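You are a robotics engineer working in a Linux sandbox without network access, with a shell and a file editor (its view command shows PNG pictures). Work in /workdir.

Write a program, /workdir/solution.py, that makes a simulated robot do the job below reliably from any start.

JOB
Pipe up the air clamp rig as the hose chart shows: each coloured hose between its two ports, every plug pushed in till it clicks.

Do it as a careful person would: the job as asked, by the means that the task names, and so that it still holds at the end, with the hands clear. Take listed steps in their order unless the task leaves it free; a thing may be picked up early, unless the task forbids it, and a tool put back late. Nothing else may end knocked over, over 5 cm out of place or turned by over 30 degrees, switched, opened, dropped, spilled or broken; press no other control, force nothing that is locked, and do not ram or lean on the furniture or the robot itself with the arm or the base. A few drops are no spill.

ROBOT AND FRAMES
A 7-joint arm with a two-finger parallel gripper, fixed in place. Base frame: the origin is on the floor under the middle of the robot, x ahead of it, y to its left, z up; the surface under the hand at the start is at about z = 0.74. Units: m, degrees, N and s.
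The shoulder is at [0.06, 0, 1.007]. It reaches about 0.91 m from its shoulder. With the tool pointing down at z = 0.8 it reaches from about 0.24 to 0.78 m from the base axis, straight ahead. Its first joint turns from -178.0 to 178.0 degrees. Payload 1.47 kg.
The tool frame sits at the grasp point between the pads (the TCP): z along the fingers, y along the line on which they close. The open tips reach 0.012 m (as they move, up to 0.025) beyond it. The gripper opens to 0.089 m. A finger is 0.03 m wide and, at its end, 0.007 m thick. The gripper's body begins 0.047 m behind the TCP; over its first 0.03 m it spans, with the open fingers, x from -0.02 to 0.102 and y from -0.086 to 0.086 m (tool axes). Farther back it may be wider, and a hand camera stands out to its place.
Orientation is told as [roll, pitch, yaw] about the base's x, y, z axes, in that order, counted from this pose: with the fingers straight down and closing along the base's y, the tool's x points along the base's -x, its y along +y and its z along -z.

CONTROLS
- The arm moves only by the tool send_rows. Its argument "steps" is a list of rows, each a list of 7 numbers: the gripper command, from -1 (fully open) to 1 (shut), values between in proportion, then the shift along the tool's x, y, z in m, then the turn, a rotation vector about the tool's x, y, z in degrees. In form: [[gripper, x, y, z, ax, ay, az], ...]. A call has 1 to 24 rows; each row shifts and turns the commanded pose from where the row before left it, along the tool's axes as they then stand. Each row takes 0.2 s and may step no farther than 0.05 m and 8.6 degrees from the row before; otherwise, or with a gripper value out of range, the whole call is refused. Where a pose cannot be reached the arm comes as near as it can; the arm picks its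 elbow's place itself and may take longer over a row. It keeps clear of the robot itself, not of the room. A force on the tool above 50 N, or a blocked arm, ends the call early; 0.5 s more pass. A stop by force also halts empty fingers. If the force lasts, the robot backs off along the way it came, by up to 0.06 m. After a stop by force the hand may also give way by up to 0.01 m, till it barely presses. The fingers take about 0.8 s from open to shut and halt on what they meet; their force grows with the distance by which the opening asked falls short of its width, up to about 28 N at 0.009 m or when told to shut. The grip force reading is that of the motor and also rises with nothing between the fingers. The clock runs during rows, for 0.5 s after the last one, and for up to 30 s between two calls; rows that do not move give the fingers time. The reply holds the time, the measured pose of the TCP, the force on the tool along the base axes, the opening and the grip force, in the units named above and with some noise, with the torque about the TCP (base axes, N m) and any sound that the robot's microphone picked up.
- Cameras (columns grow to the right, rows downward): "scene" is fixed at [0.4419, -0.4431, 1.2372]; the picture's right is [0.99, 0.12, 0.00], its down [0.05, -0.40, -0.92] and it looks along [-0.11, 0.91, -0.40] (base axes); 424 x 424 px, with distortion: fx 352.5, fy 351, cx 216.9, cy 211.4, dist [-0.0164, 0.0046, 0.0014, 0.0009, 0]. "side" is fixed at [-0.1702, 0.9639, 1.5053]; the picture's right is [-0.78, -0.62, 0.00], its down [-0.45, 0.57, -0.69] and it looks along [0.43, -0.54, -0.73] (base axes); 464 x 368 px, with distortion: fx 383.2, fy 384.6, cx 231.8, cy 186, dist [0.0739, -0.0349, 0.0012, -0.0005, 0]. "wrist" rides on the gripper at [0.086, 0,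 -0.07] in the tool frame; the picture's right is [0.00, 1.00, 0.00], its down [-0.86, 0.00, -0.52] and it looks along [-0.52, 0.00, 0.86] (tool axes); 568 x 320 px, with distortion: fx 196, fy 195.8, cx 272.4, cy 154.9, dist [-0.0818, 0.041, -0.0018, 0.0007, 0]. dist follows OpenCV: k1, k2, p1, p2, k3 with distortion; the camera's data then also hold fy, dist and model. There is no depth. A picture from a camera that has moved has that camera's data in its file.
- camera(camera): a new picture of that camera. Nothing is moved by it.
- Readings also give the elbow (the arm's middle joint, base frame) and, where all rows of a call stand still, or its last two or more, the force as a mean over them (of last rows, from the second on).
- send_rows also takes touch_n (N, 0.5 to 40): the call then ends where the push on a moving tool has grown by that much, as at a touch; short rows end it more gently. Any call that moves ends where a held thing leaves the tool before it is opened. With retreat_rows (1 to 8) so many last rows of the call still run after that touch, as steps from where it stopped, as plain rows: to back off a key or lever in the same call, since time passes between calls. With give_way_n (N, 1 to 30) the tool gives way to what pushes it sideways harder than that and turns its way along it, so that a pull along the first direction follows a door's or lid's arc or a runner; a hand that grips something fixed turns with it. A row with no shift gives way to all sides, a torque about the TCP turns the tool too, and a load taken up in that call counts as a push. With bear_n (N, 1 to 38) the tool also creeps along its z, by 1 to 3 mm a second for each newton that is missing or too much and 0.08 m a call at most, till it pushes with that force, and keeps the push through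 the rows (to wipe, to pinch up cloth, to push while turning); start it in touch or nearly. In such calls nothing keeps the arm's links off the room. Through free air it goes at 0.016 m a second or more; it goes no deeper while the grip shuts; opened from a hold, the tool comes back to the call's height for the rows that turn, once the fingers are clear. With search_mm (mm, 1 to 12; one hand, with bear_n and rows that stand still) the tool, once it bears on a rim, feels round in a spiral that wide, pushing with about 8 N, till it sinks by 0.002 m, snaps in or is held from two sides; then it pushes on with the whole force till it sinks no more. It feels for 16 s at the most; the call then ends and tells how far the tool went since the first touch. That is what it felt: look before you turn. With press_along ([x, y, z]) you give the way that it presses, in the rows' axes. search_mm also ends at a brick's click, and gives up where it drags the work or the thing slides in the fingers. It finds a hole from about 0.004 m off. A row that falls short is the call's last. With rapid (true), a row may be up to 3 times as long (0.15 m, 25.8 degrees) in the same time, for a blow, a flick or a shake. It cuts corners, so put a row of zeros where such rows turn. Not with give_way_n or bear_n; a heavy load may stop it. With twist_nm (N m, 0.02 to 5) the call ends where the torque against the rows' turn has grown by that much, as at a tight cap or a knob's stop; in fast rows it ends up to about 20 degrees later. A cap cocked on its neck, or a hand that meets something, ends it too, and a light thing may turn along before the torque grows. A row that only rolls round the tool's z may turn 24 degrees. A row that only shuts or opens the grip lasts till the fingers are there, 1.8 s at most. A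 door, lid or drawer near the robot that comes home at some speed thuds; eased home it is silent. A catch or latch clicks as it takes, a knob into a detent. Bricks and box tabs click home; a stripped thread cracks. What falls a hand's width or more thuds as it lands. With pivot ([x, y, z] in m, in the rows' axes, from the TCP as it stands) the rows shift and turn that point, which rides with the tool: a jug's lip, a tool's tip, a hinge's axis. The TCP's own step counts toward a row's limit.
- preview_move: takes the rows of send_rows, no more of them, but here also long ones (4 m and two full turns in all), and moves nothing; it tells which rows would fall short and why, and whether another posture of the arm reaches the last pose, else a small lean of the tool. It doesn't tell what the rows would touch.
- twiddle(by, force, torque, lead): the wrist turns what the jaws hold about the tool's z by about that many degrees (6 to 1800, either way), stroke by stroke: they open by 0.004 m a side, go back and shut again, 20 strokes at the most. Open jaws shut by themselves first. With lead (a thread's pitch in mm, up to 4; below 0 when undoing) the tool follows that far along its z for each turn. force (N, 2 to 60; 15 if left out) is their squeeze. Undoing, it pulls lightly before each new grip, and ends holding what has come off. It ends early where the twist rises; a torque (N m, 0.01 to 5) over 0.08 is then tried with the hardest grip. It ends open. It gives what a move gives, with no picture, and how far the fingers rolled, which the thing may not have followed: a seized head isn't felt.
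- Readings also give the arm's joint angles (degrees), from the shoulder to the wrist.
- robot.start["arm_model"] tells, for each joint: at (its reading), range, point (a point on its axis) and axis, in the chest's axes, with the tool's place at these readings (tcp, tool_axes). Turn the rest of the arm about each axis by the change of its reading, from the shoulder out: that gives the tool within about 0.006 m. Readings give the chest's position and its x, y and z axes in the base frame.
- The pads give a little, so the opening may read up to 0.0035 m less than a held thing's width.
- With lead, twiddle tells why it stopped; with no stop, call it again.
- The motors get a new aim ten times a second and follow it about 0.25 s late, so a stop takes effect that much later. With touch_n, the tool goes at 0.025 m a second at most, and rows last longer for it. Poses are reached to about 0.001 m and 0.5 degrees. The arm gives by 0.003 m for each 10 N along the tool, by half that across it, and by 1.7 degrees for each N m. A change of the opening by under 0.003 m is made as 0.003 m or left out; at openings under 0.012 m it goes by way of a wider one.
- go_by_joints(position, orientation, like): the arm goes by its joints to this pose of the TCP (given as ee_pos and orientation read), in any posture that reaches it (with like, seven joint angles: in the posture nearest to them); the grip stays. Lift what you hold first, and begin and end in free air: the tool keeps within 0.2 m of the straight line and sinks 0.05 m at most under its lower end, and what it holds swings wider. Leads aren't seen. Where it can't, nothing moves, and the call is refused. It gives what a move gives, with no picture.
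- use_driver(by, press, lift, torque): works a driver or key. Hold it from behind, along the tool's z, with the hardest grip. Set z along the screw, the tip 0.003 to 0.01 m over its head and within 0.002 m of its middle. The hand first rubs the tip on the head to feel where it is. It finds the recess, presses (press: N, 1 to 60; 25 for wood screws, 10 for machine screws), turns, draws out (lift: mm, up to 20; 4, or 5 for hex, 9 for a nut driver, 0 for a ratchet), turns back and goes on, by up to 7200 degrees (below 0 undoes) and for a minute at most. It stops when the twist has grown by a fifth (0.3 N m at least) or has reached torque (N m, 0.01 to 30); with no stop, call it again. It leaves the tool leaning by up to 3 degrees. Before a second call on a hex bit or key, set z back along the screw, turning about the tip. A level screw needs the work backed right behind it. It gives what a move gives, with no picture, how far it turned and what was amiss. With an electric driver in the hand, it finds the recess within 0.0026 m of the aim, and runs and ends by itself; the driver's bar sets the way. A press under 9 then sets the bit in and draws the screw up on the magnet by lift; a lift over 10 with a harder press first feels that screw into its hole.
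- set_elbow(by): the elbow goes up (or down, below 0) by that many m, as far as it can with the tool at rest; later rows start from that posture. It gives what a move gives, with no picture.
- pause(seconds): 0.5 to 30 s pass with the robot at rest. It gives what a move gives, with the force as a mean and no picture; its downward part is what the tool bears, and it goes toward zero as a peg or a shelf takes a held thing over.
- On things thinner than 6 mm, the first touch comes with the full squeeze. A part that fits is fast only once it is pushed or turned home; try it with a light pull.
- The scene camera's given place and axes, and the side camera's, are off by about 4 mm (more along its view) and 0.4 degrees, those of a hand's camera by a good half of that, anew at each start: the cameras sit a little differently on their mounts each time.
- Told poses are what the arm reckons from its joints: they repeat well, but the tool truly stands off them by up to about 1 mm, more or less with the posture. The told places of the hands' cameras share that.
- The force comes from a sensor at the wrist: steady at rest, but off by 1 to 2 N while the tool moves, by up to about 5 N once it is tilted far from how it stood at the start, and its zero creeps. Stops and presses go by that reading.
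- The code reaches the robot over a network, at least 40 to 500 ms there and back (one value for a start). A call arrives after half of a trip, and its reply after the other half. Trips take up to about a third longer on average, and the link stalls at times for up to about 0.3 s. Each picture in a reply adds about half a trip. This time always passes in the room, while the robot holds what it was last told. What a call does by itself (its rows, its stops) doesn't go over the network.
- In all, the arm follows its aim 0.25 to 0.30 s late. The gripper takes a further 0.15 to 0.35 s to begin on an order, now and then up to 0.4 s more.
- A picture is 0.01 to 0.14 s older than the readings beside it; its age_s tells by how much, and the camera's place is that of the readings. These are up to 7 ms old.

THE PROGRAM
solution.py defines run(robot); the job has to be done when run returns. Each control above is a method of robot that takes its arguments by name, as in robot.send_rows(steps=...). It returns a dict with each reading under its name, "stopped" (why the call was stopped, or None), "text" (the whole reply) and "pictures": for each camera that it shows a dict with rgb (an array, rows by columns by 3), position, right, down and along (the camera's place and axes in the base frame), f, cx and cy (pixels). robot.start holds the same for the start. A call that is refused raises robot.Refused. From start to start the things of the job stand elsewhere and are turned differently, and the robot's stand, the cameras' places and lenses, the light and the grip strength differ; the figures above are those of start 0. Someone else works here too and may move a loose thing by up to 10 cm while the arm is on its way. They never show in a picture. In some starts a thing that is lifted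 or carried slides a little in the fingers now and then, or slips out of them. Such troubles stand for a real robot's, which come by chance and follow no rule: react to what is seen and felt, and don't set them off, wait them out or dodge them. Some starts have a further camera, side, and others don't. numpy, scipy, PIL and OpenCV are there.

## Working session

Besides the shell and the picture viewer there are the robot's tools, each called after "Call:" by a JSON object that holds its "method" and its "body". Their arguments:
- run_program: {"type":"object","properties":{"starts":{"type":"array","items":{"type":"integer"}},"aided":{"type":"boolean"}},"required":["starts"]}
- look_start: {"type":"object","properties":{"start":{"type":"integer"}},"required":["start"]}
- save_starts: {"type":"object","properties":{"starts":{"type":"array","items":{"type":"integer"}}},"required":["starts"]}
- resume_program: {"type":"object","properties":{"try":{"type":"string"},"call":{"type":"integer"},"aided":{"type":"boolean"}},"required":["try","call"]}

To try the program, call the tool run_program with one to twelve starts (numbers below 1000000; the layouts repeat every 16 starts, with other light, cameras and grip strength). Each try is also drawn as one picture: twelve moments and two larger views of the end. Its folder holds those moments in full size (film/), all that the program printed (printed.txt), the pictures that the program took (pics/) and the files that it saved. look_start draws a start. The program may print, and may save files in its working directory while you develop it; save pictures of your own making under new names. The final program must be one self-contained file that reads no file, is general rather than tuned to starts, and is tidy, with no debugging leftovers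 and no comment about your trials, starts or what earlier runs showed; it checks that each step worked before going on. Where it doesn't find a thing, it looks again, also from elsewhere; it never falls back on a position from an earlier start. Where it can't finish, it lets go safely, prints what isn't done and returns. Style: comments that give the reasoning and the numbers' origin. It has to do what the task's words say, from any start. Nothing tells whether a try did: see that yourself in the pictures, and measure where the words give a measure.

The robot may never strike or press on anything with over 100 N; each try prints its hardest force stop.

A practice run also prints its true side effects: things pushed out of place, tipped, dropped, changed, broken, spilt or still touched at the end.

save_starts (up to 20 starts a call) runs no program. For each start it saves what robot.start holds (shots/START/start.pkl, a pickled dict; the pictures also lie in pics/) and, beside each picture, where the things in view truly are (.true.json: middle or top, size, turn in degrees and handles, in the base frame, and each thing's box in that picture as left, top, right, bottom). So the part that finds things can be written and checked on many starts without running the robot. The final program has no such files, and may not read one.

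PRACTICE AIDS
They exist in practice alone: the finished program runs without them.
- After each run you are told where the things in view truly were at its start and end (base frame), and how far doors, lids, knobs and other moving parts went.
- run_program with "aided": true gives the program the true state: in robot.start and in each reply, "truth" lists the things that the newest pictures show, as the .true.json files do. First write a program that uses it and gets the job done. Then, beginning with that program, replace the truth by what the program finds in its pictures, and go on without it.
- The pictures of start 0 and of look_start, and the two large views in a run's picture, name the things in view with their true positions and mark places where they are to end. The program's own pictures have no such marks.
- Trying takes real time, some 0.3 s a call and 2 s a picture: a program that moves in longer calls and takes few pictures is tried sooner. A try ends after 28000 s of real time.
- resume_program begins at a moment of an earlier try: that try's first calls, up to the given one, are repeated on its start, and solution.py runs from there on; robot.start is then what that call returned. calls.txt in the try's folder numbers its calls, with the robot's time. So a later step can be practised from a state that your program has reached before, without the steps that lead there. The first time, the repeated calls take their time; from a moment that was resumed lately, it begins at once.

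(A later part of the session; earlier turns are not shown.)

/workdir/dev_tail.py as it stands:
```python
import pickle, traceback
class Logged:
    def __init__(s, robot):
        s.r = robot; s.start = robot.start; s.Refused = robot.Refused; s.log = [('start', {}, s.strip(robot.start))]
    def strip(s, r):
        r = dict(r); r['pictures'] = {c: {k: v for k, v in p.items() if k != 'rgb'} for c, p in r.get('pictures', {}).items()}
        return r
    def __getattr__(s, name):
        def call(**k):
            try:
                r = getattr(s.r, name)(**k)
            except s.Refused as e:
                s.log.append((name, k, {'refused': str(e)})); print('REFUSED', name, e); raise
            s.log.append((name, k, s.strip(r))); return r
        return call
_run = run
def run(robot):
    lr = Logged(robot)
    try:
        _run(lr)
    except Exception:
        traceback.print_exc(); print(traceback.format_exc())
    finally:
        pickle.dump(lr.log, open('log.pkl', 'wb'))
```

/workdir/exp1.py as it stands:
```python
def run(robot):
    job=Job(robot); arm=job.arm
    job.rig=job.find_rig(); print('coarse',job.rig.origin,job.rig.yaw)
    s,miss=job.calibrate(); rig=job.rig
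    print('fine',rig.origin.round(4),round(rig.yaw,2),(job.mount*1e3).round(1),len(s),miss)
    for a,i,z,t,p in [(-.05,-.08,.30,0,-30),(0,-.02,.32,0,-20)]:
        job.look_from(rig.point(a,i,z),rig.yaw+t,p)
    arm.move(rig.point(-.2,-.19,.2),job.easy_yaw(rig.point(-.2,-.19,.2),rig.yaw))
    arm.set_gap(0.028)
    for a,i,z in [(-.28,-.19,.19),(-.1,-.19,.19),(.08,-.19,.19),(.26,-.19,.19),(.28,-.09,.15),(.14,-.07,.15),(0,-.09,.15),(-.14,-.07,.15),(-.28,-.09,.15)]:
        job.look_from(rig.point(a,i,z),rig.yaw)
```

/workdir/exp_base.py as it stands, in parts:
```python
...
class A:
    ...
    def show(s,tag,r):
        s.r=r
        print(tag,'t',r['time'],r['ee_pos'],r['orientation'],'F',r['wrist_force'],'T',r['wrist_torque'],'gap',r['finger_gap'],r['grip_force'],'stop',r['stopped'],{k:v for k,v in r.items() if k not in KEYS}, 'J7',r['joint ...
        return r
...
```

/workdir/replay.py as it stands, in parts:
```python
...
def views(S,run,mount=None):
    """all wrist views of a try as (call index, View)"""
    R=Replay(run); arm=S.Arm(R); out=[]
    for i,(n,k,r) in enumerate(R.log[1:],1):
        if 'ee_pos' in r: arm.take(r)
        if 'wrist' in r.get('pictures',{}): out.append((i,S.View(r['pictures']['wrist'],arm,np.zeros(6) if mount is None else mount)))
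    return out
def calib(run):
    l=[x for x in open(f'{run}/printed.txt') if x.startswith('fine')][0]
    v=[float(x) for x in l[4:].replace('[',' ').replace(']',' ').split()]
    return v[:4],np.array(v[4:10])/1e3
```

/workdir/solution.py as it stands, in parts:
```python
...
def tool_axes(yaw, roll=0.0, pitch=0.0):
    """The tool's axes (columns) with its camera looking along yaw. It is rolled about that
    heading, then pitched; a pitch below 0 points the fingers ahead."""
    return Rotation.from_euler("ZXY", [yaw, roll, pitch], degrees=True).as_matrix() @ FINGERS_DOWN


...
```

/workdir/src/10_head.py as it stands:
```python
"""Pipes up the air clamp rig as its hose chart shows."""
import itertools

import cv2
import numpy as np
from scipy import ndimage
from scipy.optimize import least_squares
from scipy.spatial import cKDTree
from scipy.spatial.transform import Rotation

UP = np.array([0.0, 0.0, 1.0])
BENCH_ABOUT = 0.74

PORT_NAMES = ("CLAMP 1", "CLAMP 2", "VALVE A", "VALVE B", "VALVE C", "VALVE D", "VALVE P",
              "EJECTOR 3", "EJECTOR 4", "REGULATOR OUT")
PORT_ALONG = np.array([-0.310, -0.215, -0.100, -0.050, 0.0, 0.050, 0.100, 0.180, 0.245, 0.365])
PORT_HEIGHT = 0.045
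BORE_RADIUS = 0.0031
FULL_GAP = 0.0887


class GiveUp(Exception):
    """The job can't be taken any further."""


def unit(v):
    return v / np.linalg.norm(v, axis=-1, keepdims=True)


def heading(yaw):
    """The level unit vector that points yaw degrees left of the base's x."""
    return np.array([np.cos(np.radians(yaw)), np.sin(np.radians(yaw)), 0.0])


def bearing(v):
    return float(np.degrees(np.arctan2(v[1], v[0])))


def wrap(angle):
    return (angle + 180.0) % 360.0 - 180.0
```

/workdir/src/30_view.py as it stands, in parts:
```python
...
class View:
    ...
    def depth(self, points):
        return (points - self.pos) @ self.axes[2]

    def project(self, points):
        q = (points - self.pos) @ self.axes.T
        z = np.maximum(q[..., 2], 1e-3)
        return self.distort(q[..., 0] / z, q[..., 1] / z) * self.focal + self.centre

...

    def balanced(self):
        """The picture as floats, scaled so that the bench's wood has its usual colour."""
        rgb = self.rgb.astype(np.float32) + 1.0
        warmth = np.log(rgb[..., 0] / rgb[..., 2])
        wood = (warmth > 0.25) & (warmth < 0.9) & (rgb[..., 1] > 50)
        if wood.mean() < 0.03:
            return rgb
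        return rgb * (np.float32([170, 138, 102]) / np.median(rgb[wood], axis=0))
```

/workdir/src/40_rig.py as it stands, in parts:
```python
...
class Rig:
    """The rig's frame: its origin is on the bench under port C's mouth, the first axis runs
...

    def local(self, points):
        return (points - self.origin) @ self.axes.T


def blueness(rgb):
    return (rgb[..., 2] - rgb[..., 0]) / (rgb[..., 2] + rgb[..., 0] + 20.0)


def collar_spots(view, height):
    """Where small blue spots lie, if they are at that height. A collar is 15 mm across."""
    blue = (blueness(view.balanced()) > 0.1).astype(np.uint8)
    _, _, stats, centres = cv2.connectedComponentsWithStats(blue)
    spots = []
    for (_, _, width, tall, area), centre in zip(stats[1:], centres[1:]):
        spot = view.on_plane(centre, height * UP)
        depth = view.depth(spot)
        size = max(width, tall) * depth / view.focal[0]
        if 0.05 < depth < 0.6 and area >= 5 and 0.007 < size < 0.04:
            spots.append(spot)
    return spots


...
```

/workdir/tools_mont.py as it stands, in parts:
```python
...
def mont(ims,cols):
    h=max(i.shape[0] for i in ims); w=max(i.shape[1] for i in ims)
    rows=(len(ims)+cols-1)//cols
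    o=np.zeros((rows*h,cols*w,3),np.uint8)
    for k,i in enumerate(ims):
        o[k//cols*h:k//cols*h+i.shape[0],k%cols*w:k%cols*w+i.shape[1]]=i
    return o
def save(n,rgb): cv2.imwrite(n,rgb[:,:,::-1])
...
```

View /workdir/v/a.png

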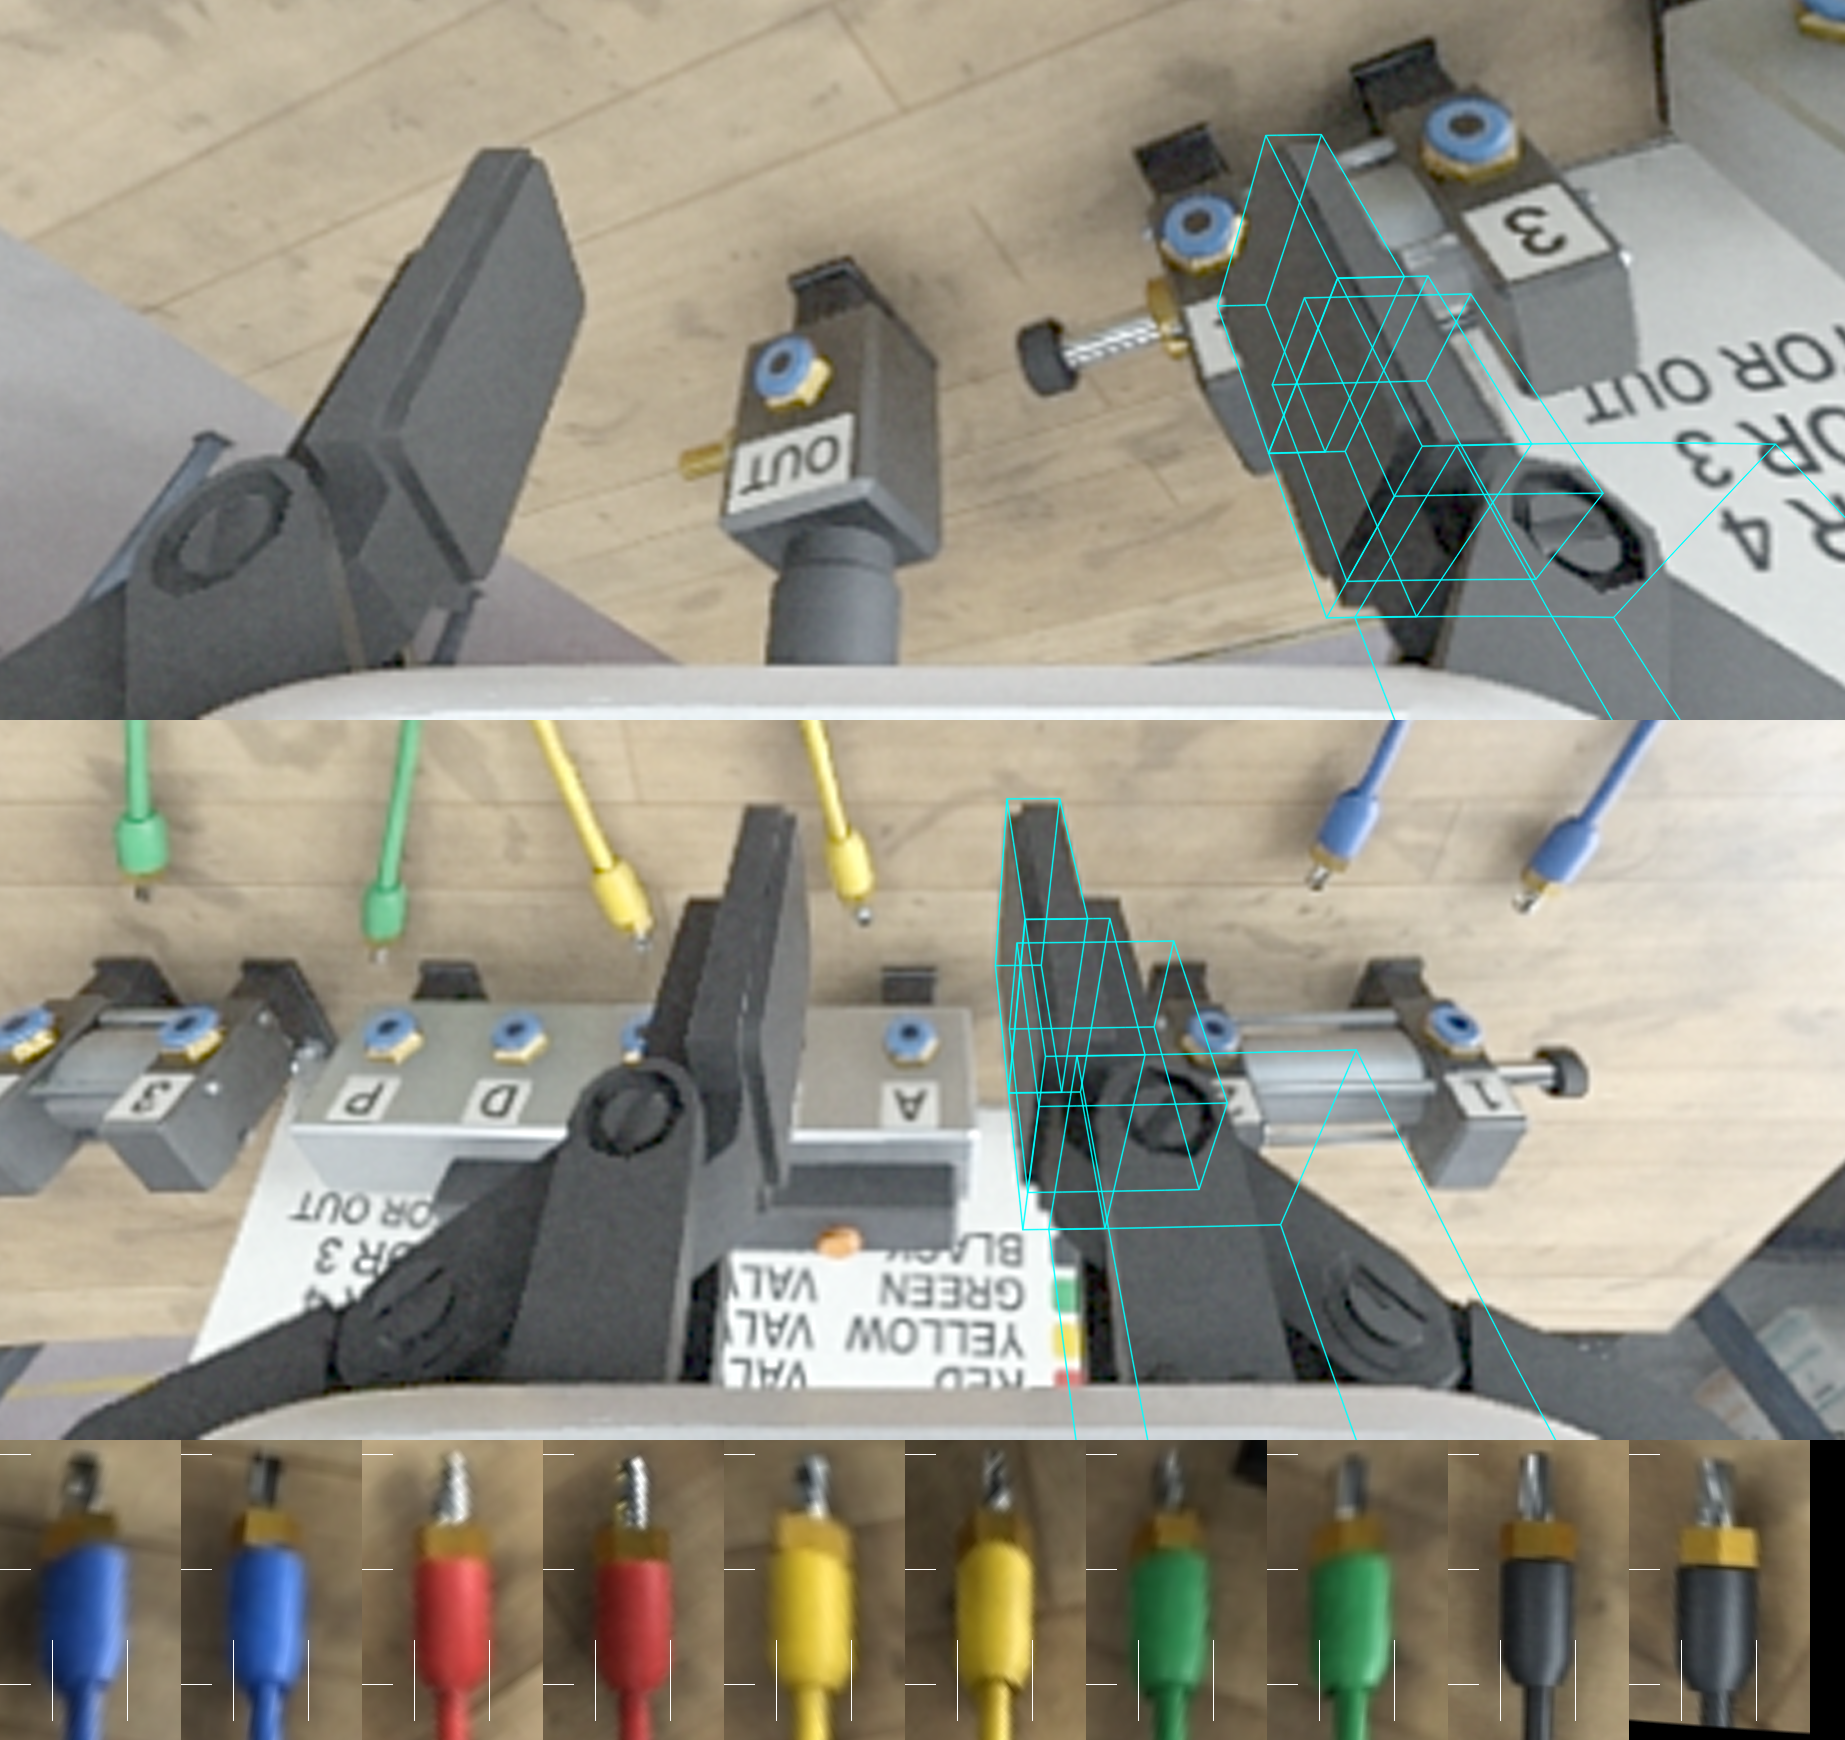

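```bash
cd /workdir
python3 - <<'E'
import re
s=open('src/30_view.py').read()
i=s.index('    def balanced(self):')
s=s[:i]+'''    @functools.cached_property
    def balanced(self):
        """The picture as floats, scaled so that the bench's wood has its usual colour."""
        rgb = self.rgb.astype(np.float32) + 1.0
        warmth = np.log(rgb[..., 0] / rgb[..., 2])
        wood = (warmth > 0.25) & (warmth < 0.9) & (rgb[..., 1] > 50)
        if wood.mean() < 0.03:
            return rgb
        return rgb * (WOOD / np.median(rgb[wood], axis=0))

    def paint(self, corners):
        """Where the picture is covered by convex solids, each given by its corners."""
        cover = np.zeros(self.rgb.shape[:2], np.uint8)
        for points in corners:
            points = points[self.depth(points) > 0.01]
            if len(points) > 2:
                outline = cv2.convexHull(np.round(self.project(points)).astype(np.int32))
                cv2.fillConvexPoly(cover, outline, 1)
        return cv2.dilate(cover, np.ones((5, 5), np.uint8)) > 0

    @functools.cached_property
    def behind_hand(self):
        boxes = hand_boxes(self.gap)[:-2]
        cover = self.paint([self.tool_pos + lattice(box, 3) @ self.tool_axes.T for box in boxes])
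        # The gripper's body fills the picture's foot, from 34 degrees below its axis on.
        cover[int(self.centre[1] + 0.66 * self.focal[1]):] = True
        return cover


def colour_shares(rgb):
    """For each colour, how much of each pixel it fills (0 to 1), from a balanced picture.

    Each measure is 0.5 about midway between the wood, lit or shaded, and the hose. Brass counts
    as yellow. Black is told from shadow by being grey where shaded wood stays brown."""
    red, green, blue = np.moveaxis(cv2.GaussianBlur(rgb, (0, 0), 0.5), -1, 0)
    total = red + green + blue + 20.0
    shares = {
        "blue": ramp((blue - np.maximum(red, green)) / total, -0.02, 0.14),
        "red": ramp((red - green - np.abs(green - blue)) / total, 0.06, 0.26),
        "green": ramp((green - np.maximum(red, blue)) / total, -0.02, 0.14),
        "yellow": np.minimum(ramp((green - blue) / total, 0.13, 0.25),
                             ramp((red - green) / total, -0.06, 0.0)),
    }
    around = cv2.morphologyEx(total, cv2.MORPH_CLOSE, np.ones((35, 35), np.uint8))
    dark = ramp(1.0 - total / cv2.blur(around, (15, 15)), 0.1, 0.4)
    grey = ramp((red - blue) / total, 0.14, 0.06)
    plain = ramp((np.max(rgb, -1) - np.min(rgb, -1)) / total, 0.2, 0.12)
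    shares["black"] = np.minimum(np.minimum(dark, grey), plain)
    return shares


'''
open('src/30_view.py','w').write(s)
s=open('src/40_rig.py').read().replace('view.balanced()','view.balanced')
s=s.replace('''    def local(self, points):
        return (points - self.origin) @ self.axes.T
''','''    def local(self, points):
        return (points - self.origin) @ self.axes.T

    def solids(self):
        return [self.origin + lattice(box, 2) @ self.axes for box in RIG_BOXES]

    def distance(self, points):
        """How far points are from the nearest part of the rig."""
        local = self.local(points)[..., None, :]
        outside = np.maximum(RIG_BOXES[:, 0::2] - local, local - RIG_BOXES[:, 1::2])
        return np.linalg.norm(np.maximum(outside, 0.0), axis=-1).min(-1)
''')
open('src/40_rig.py','w').write(s)
s=open('src/10_head.py').read()
s=s.replace('import itertools','import functools\nimport itertools')
s=s.replace('''FULL_GAP = 0.0887
''','''FULL_GAP = 0.0887
WOOD = np.float32([170, 138, 102])
COLOURS = ("blue", "red", "yellow", "green", "black")

# Boxes round the rig's parts in its own frame, in mm: along, inward and up, each from and to.
RIG_BOXES = 0.001 * np.array(
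    [(-125, 125, 10, 60, 20, 80), (-117, 68, 25, 61, 80, 104),  # valve block, its solenoids
     (-322, -203, 10, 56, 20, 76), (-368, -320, 24, 44, 35, 55),  # clamp, its rod
     (168, 257, 10, 56, 20, 76), (257, 303, 24, 44, 35, 55),  # ejector, its rod
     (343, 387, 10, 56, 20, 85), (349, 381, 17, 49, 85, 127),  # regulator, its knob
     (387, 420, 27, 39, 39, 52)]  # its nipple
    + [(u - 12, u + 12, 6, 75, 0, 20) for u in (-310, -215, -100, 100, 180, 245, 365)]  # feet
    + [(u - 10, u + 10, 0, 10, 35, 55) for u in 1000 * PORT_ALONG])  # collars
''')
s+='''def ramp(value, zero, one):
    return np.clip((value - zero) / (one - zero), 0.0, 1.0)


def lattice(box, count):
    """Points throughout a box (from and to on each axis), count to an edge."""
    ticks = [np.linspace(box[k], box[k + 1], count) for k in (0, 2, 4)]
    return np.stack(np.meshgrid(*ticks), -1).reshape(-1, 3)


def finger_reach(gap):
    """How far the tips stand beyond the TCP: 25 mm shut and 12 mm open, on an arc."""
    return 0.025 - 0.013 * (gap / FULL_GAP) ** 2


def hand_boxes(gap):
    """Boxes round the hand in the tool's axes: pad, rib, knuckle and link of each finger as the
    wrist camera shows them, then the body and the wider part behind it."""
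    tip, boxes = finger_reach(gap), []
    for wide, inner, outer, top, foot in ((15, 0, 8, 42, 0), (7, 0, 14, 42, 16),
                                          (16, 1, 19, 56, 42), (16, 1, 34, 74, 53)):
        for side in (-0.001, 0.001):
            y = sorted((side * (500 * gap + inner), side * (500 * gap + outer)))
            boxes.append((-0.001 * wide, 0.001 * wide, *y, tip - 0.001 * top, tip - 0.001 * foot))
    return boxes + [(-0.02, 0.102, -0.086, 0.086, -0.077, -0.047),
                    (-0.04, 0.102, -0.086, 0.086, -0.16, -0.077)]


'''
open('src/10_head.py','w').write(s)
E
cat > build.sh <<'E'
#!/bin/sh
cd /workdir; cat src/[0-9]*.py ${1:-/dev/null} dev_tail.py > solution.py
E
chmod +x build.sh; ./build.sh exp1.py; cat > t4.py <<'E'
import solution as S,sys
from replay import *
from tools_mont import *
COL={'blue':(0,80,255),'red':(255,0,0),'yellow':(255,255,0),'green':(0,220,0),'black':(255,255,255)}
def maskim(v,rig):
    sh=S.colour_shares(v.balanced); o=np.zeros(v.rgb.shape,np.float32)
    for c,m in sh.items(): o+=m[...,None]*np.float32(COL[c])
    hid=v.behind_hand|v.paint(rig.solids()); o[hid]=o[hid]*.4+(60,0,60)
    return np.clip(o,0,255).astype(np.uint8)
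if __name__=='__main__':
  ims=[]
  for s,i in [(1,-9),(2,-5),(4,-6),(6,-7),(7,-4),(9,-5),(10,-6),(14,-5),(7,4)]:
    run=f'runs/006_start{s}'; r,m=calib(run); rig=S.Rig(*r); v=views(S,run,m)[i][1]
    ims.append(np.vstack([v.rgb,maskim(v,rig)]))
  save('v/a.png',mont(ims,3))
E
python3 t4.py
```

```text
(no output)
```

View /workdir/v/a.png

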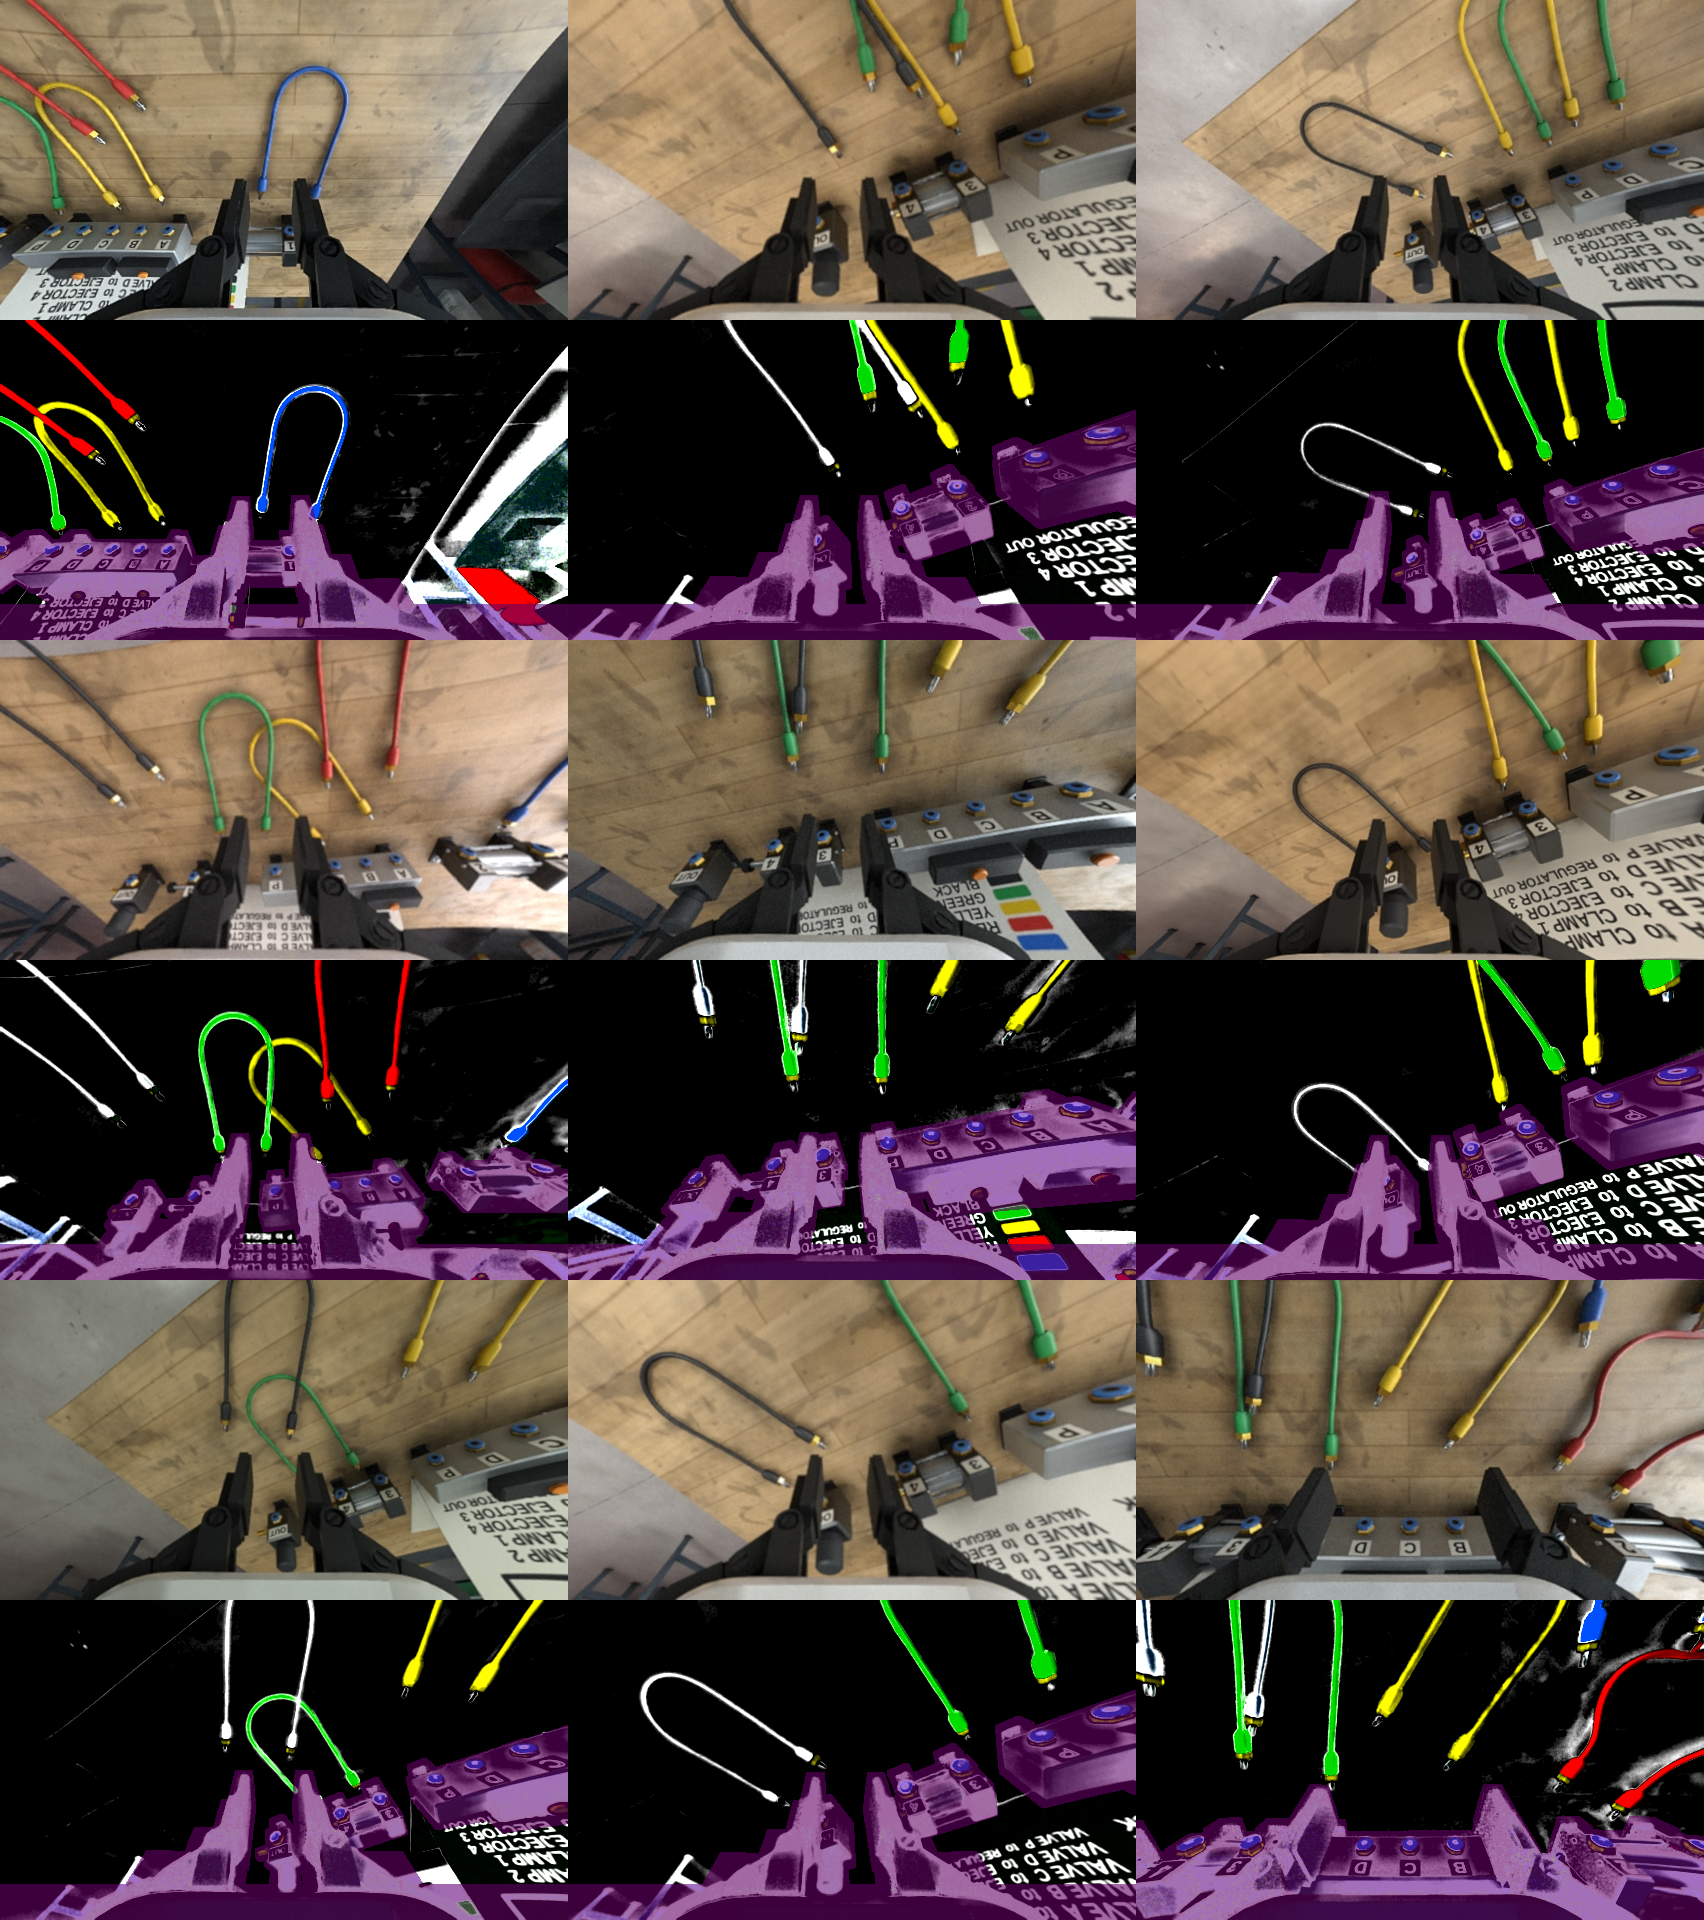

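```bash
cd /workdir && ls && cat src/10_head.py src/20_arm.py
```

```text
build.sh
dev_tail.py
exp1.py
exp_base.py
lib0.py
pics
replay.py
runs
shots
show.py
solution.py
src
start0
t1.py
t2.py
t3.py
t4.py
tools_mont.py
v
"""Pipes up the air clamp rig as its hose chart shows."""
import functools
import itertools

import cv2
import numpy as np
from scipy import ndimage
from scipy.optimize import least_squares
from scipy.spatial import cKDTree
from scipy.spatial.transform import Rotation

UP = np.array([0.0, 0.0, 1.0])
BENCH_ABOUT = 0.74

PORT_NAMES = ("CLAMP 1", "CLAMP 2", "VALVE A", "VALVE B", "VALVE C", "VALVE D", "VALVE P",
              "EJECTOR 3", "EJECTOR 4", "REGULATOR OUT")
PORT_ALONG = np.array([-0.310, -0.215, -0.100, -0.050, 0.0, 0.050, 0.100, 0.180, 0.245, 0.365])
PORT_HEIGHT = 0.045
BORE_RADIUS = 0.0031
FULL_GAP = 0.0887
WOOD = np.float32([170, 138, 102])
COLOURS = ("blue", "red", "yellow", "green", "black")

# Boxes round the rig's parts in its own frame, in mm: along, inward and up, each from and to.
RIG_BOXES = 0.001 * np.array(
    [(-125, 125, 10, 60, 20, 80), (-117, 68, 25, 61, 80, 104),  # valve block, its solenoids
     (-322, -203, 10, 56, 20, 76), (-368, -320, 24, 44, 35, 55),  # clamp, its rod
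     (168, 257, 10, 56, 20, 76), (257, 303, 24, 44, 35, 55),  # ejector, its rod
     (343, 387, 10, 56, 20, 85), (349, 381, 17, 49, 85, 127),  # regulator, its knob
     (387, 420, 27, 39, 39, 52)]  # its nipple
    + [(u - 12, u + 12, 6, 75, 0, 20) for u in (-310, -215, -100, 100, 180, 245, 365)]  # feet
    + [(u - 10, u + 10, 0, 10, 35, 55) for u in 1000 * PORT_ALONG])  # collars


class GiveUp(Exception):
    """The job can't be taken any further."""


def unit(v):
    return v / np.linalg.norm(v, axis=-1, keepdims=True)


def heading(yaw):
    """The level unit vector that points yaw degrees left of the base's x."""
    return np.array([np.cos(np.radians(yaw)), np.sin(np.radians(yaw)), 0.0])


def bearing(v):
    return float(np.degrees(np.arctan2(v[1], v[0])))


def wrap(angle):
    return (angle + 180.0) % 360.0 - 180.0


def ramp(value, zero, one):
    return np.clip((value - zero) / (one - zero), 0.0, 1.0)


def lattice(box, count):
    """Points throughout a box (from and to on each axis), count to an edge."""
    ticks = [np.linspace(box[k], box[k + 1], count) for k in (0, 2, 4)]
    return np.stack(np.meshgrid(*ticks), -1).reshape(-1, 3)


def finger_reach(gap):
    """How far the tips stand beyond the TCP: 25 mm shut and 12 mm open, on an arc."""
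    return 0.025 - 0.013 * (gap / FULL_GAP) ** 2


def hand_boxes(gap):
    """Boxes round the hand in the tool's axes: pad, rib, knuckle and link of each finger as the
    wrist camera shows them, then the body and the wider part behind it."""
    tip, boxes = finger_reach(gap), []
    for wide, inner, outer, top, foot in ((15, 0, 8, 42, 0), (7, 0, 14, 42, 16),
                                          (16, 1, 19, 56, 42), (16, 1, 34, 74, 53)):
        for side in (-0.001, 0.001):
            y = sorted((side * (500 * gap + inner), side * (500 * gap + outer)))
            boxes.append((-0.001 * wide, 0.001 * wide, *y, tip - 0.001 * top, tip - 0.001 * foot))
    return boxes + [(-0.02, 0.102, -0.086, 0.086, -0.077, -0.047),
                    (-0.04, 0.102, -0.086, 0.086, -0.16, -0.077)]


# ---------------------------------------------------------------------------------- the arm

FINGERS_DOWN = np.diag([-1.0, 1.0, -1.0])


def tool_axes(yaw, roll=0.0, pitch=0.0):
    """The tool's axes (columns) with its camera looking along yaw. It is rolled about that
    heading, then pitched; a pitch below 0 points the fingers ahead."""
    return Rotation.from_euler("ZXY", [yaw, roll, pitch], degrees=True).as_matrix() @ FINGERS_DOWN


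class Arm:
    """Moves the tool on straight lines and keeps the newest readings.

    Joint 7 has a dead zone just where the camera looks straight away from the shoulder, which
    is about how the rig has to be faced. So the yaw is counted on without wrapping: a heading
    can be taken up from the side below the dead zone (winding 0) or from above it (winding -1).
    """

    def __init__(self, robot):
        self.robot = robot
        self.grip = -1.0
        self.heard = ""
        model = robot.start["arm_model"]
        point, axis = np.array(model["point"]), np.array(model["axis"])
        self.shoulder = np.array(robot.start["chest position"]) + point[1]
        self.upper = np.linalg.norm(point[3] - point[1])
        self.fore = np.linalg.norm(point[4] - point[3])
        self.crank = np.arccos(unit(point[4] - point[3]) @ unit(axis[4]))
        wrist_to_tcp = np.array(model["tcp"]) - point[5]
        self.hand = wrist_to_tcp @ unit(axis[6])
        self.offset = np.linalg.norm(wrist_to_tcp - self.hand * unit(axis[6]))
        self.take(robot.start)

    def take(self, reply):
        """Keeps the readings of a reply."""
        self.reply = reply
        self.pos = np.array(reply["ee_pos"], float)
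        turn = Rotation.from_euler("xyz", reply["orientation"], degrees=True)
        self.axes = turn.as_matrix() @ FINGERS_DOWN
        yaw, self.roll, self.pitch = turn.as_euler("ZXY", degrees=True)
        about = self.azimuth(self.pos) - reply["joint angles"][6] - 180.0
        self.yaw = about + wrap(yaw - about)
        self.gap = reply["finger_gap"]
        self.force = np.array(reply.get("mean force", reply["wrist_force"]), float)
        self.heard += str(reply.get("heard", ""))
        return reply

    def azimuth(self, pos):
        return bearing(pos - self.shoulder)

    def wound(self, pos, yaw, winding):
        """The unwrapped yaw of a heading at pos, in that winding."""
        azimuth = self.azimuth(pos)
        return azimuth + wrap(yaw - azimuth) + 360.0 * winding

    def swing(self, pos, yaw, roll=0.0, pitch=0.0):
        """How far (degrees) the elbow must swing out of upright for a pose; inf if out of reach.

        Each angle of joint 7 puts the wrist at one place. The forearm's axis then has to lie in
        the plane of the wrist's offset and the tool's z, and only the swing can bring it there.
        """
        axes = tool_axes(yaw, roll, pitch)
        free = self.azimuth(pos) - yaw - 180.0
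        joint7 = np.radians(np.clip(free + np.arange(-60.0, 61.0, 2.0), -172.0, 172.0))
        if abs(free) > 232.0:
            return np.inf
        out = np.outer(np.cos(joint7), axes[:, 0]) - np.outer(np.sin(joint7), axes[:, 1])
        line = pos - self.hand * axes[:, 2] - self.offset * out - self.shoulder
        length = np.linalg.norm(line, axis=1)
        cos_bend = (self.fore ** 2 + length ** 2 - self.upper ** 2) / (2 * self.fore * length)
        cone = np.arccos(np.clip(cos_bend, -1, 1)) + self.crank
        line = unit(line)
        normal = np.cross(axes[:, 2], out)
        level = unit(np.cross(line, UP))
        sag = np.cross(line, level)
        a, b = np.sum(normal * level, 1), np.sum(normal * sag, 1)
        sine = -np.sum(normal * line, 1) / np.tan(cone) / np.hypot(a, b) * np.sign(a)
        swing = np.degrees(np.abs(np.arcsin(np.clip(sine, -1, 1)) - np.arctan(b / a)))
        # 6 mm short of the stretched arm, where it would lose its say over the reach.
        fits = (length < self.upper + self.fore - 0.006) & (np.abs(sine) < 1)
        return float(swing[fits].min()) if fits.any() else np.inf

    def send(self, rows, **options):
        """Sends rows of (shift, turn) with the present grip, 24 a call; True if none stopped."""
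        steps = [[float(self.grip)] + [float(x) for x in row] for row in rows]
        for first in range(0, len(steps), 24):
            if self.take(self.robot.send_rows(steps=steps[first:first + 24], **options))["stopped"]:
                return False
        return True

    def move(self, pos, yaw=None, roll=0.0, pitch=0.0, step=0.04, rest=1, **options):
        """Goes straight to a pose, step metres a row at most; True if nothing stopped it."""
        start = np.r_[self.pos, self.yaw, self.roll, self.pitch]
        goal = np.r_[pos, self.yaw if yaw is None else yaw, roll, pitch]
        way = goal - start
        count = int(max(np.linalg.norm(way[:3]) / step, np.abs(way[3:]).sum() / 8.0)) + 1
        rows, axes = [], self.axes
        for k in range(1, count + 1):
            after = tool_axes(*(start + way * k / count)[3:])
            turn = Rotation.from_matrix(axes.T @ after).as_rotvec(degrees=True)
            rows.append(np.r_[axes.T @ way[:3] / count, turn])
            axes = after
        return self.send(rows + [np.zeros(6)] * rest, **options)

    def shift(self, by, **options):
        """Moves by a vector in the base frame and keeps the orientation."""
        return self.move(self.pos + by, self.yaw, self.roll, self.pitch, **options)

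    def spin(self, yaw):
        """Turns the upright tool on the spot, in the long rows that a pure roll may take."""
        count = int(abs(yaw - self.yaw) / 23.0) + 1
        return self.send([[0, 0, 0, 0, 0, (self.yaw - yaw) / count]] * count)

    def set_gap(self, gap):
        self.grip = float(np.clip(1.0 - 2.0 * gap / FULL_GAP, -1.0, 1.0))
        self.send([np.zeros(6)])

    def raise_elbow(self):
        """The arm leaves its elbow swung out once a pose has needed that; this brings it back."""
        if abs(self.reply["joint angles"][4]) > 12.0:
            try:
                self.take(self.robot.set_elbow(by=0.3))
            except self.robot.Refused:
                pass
```

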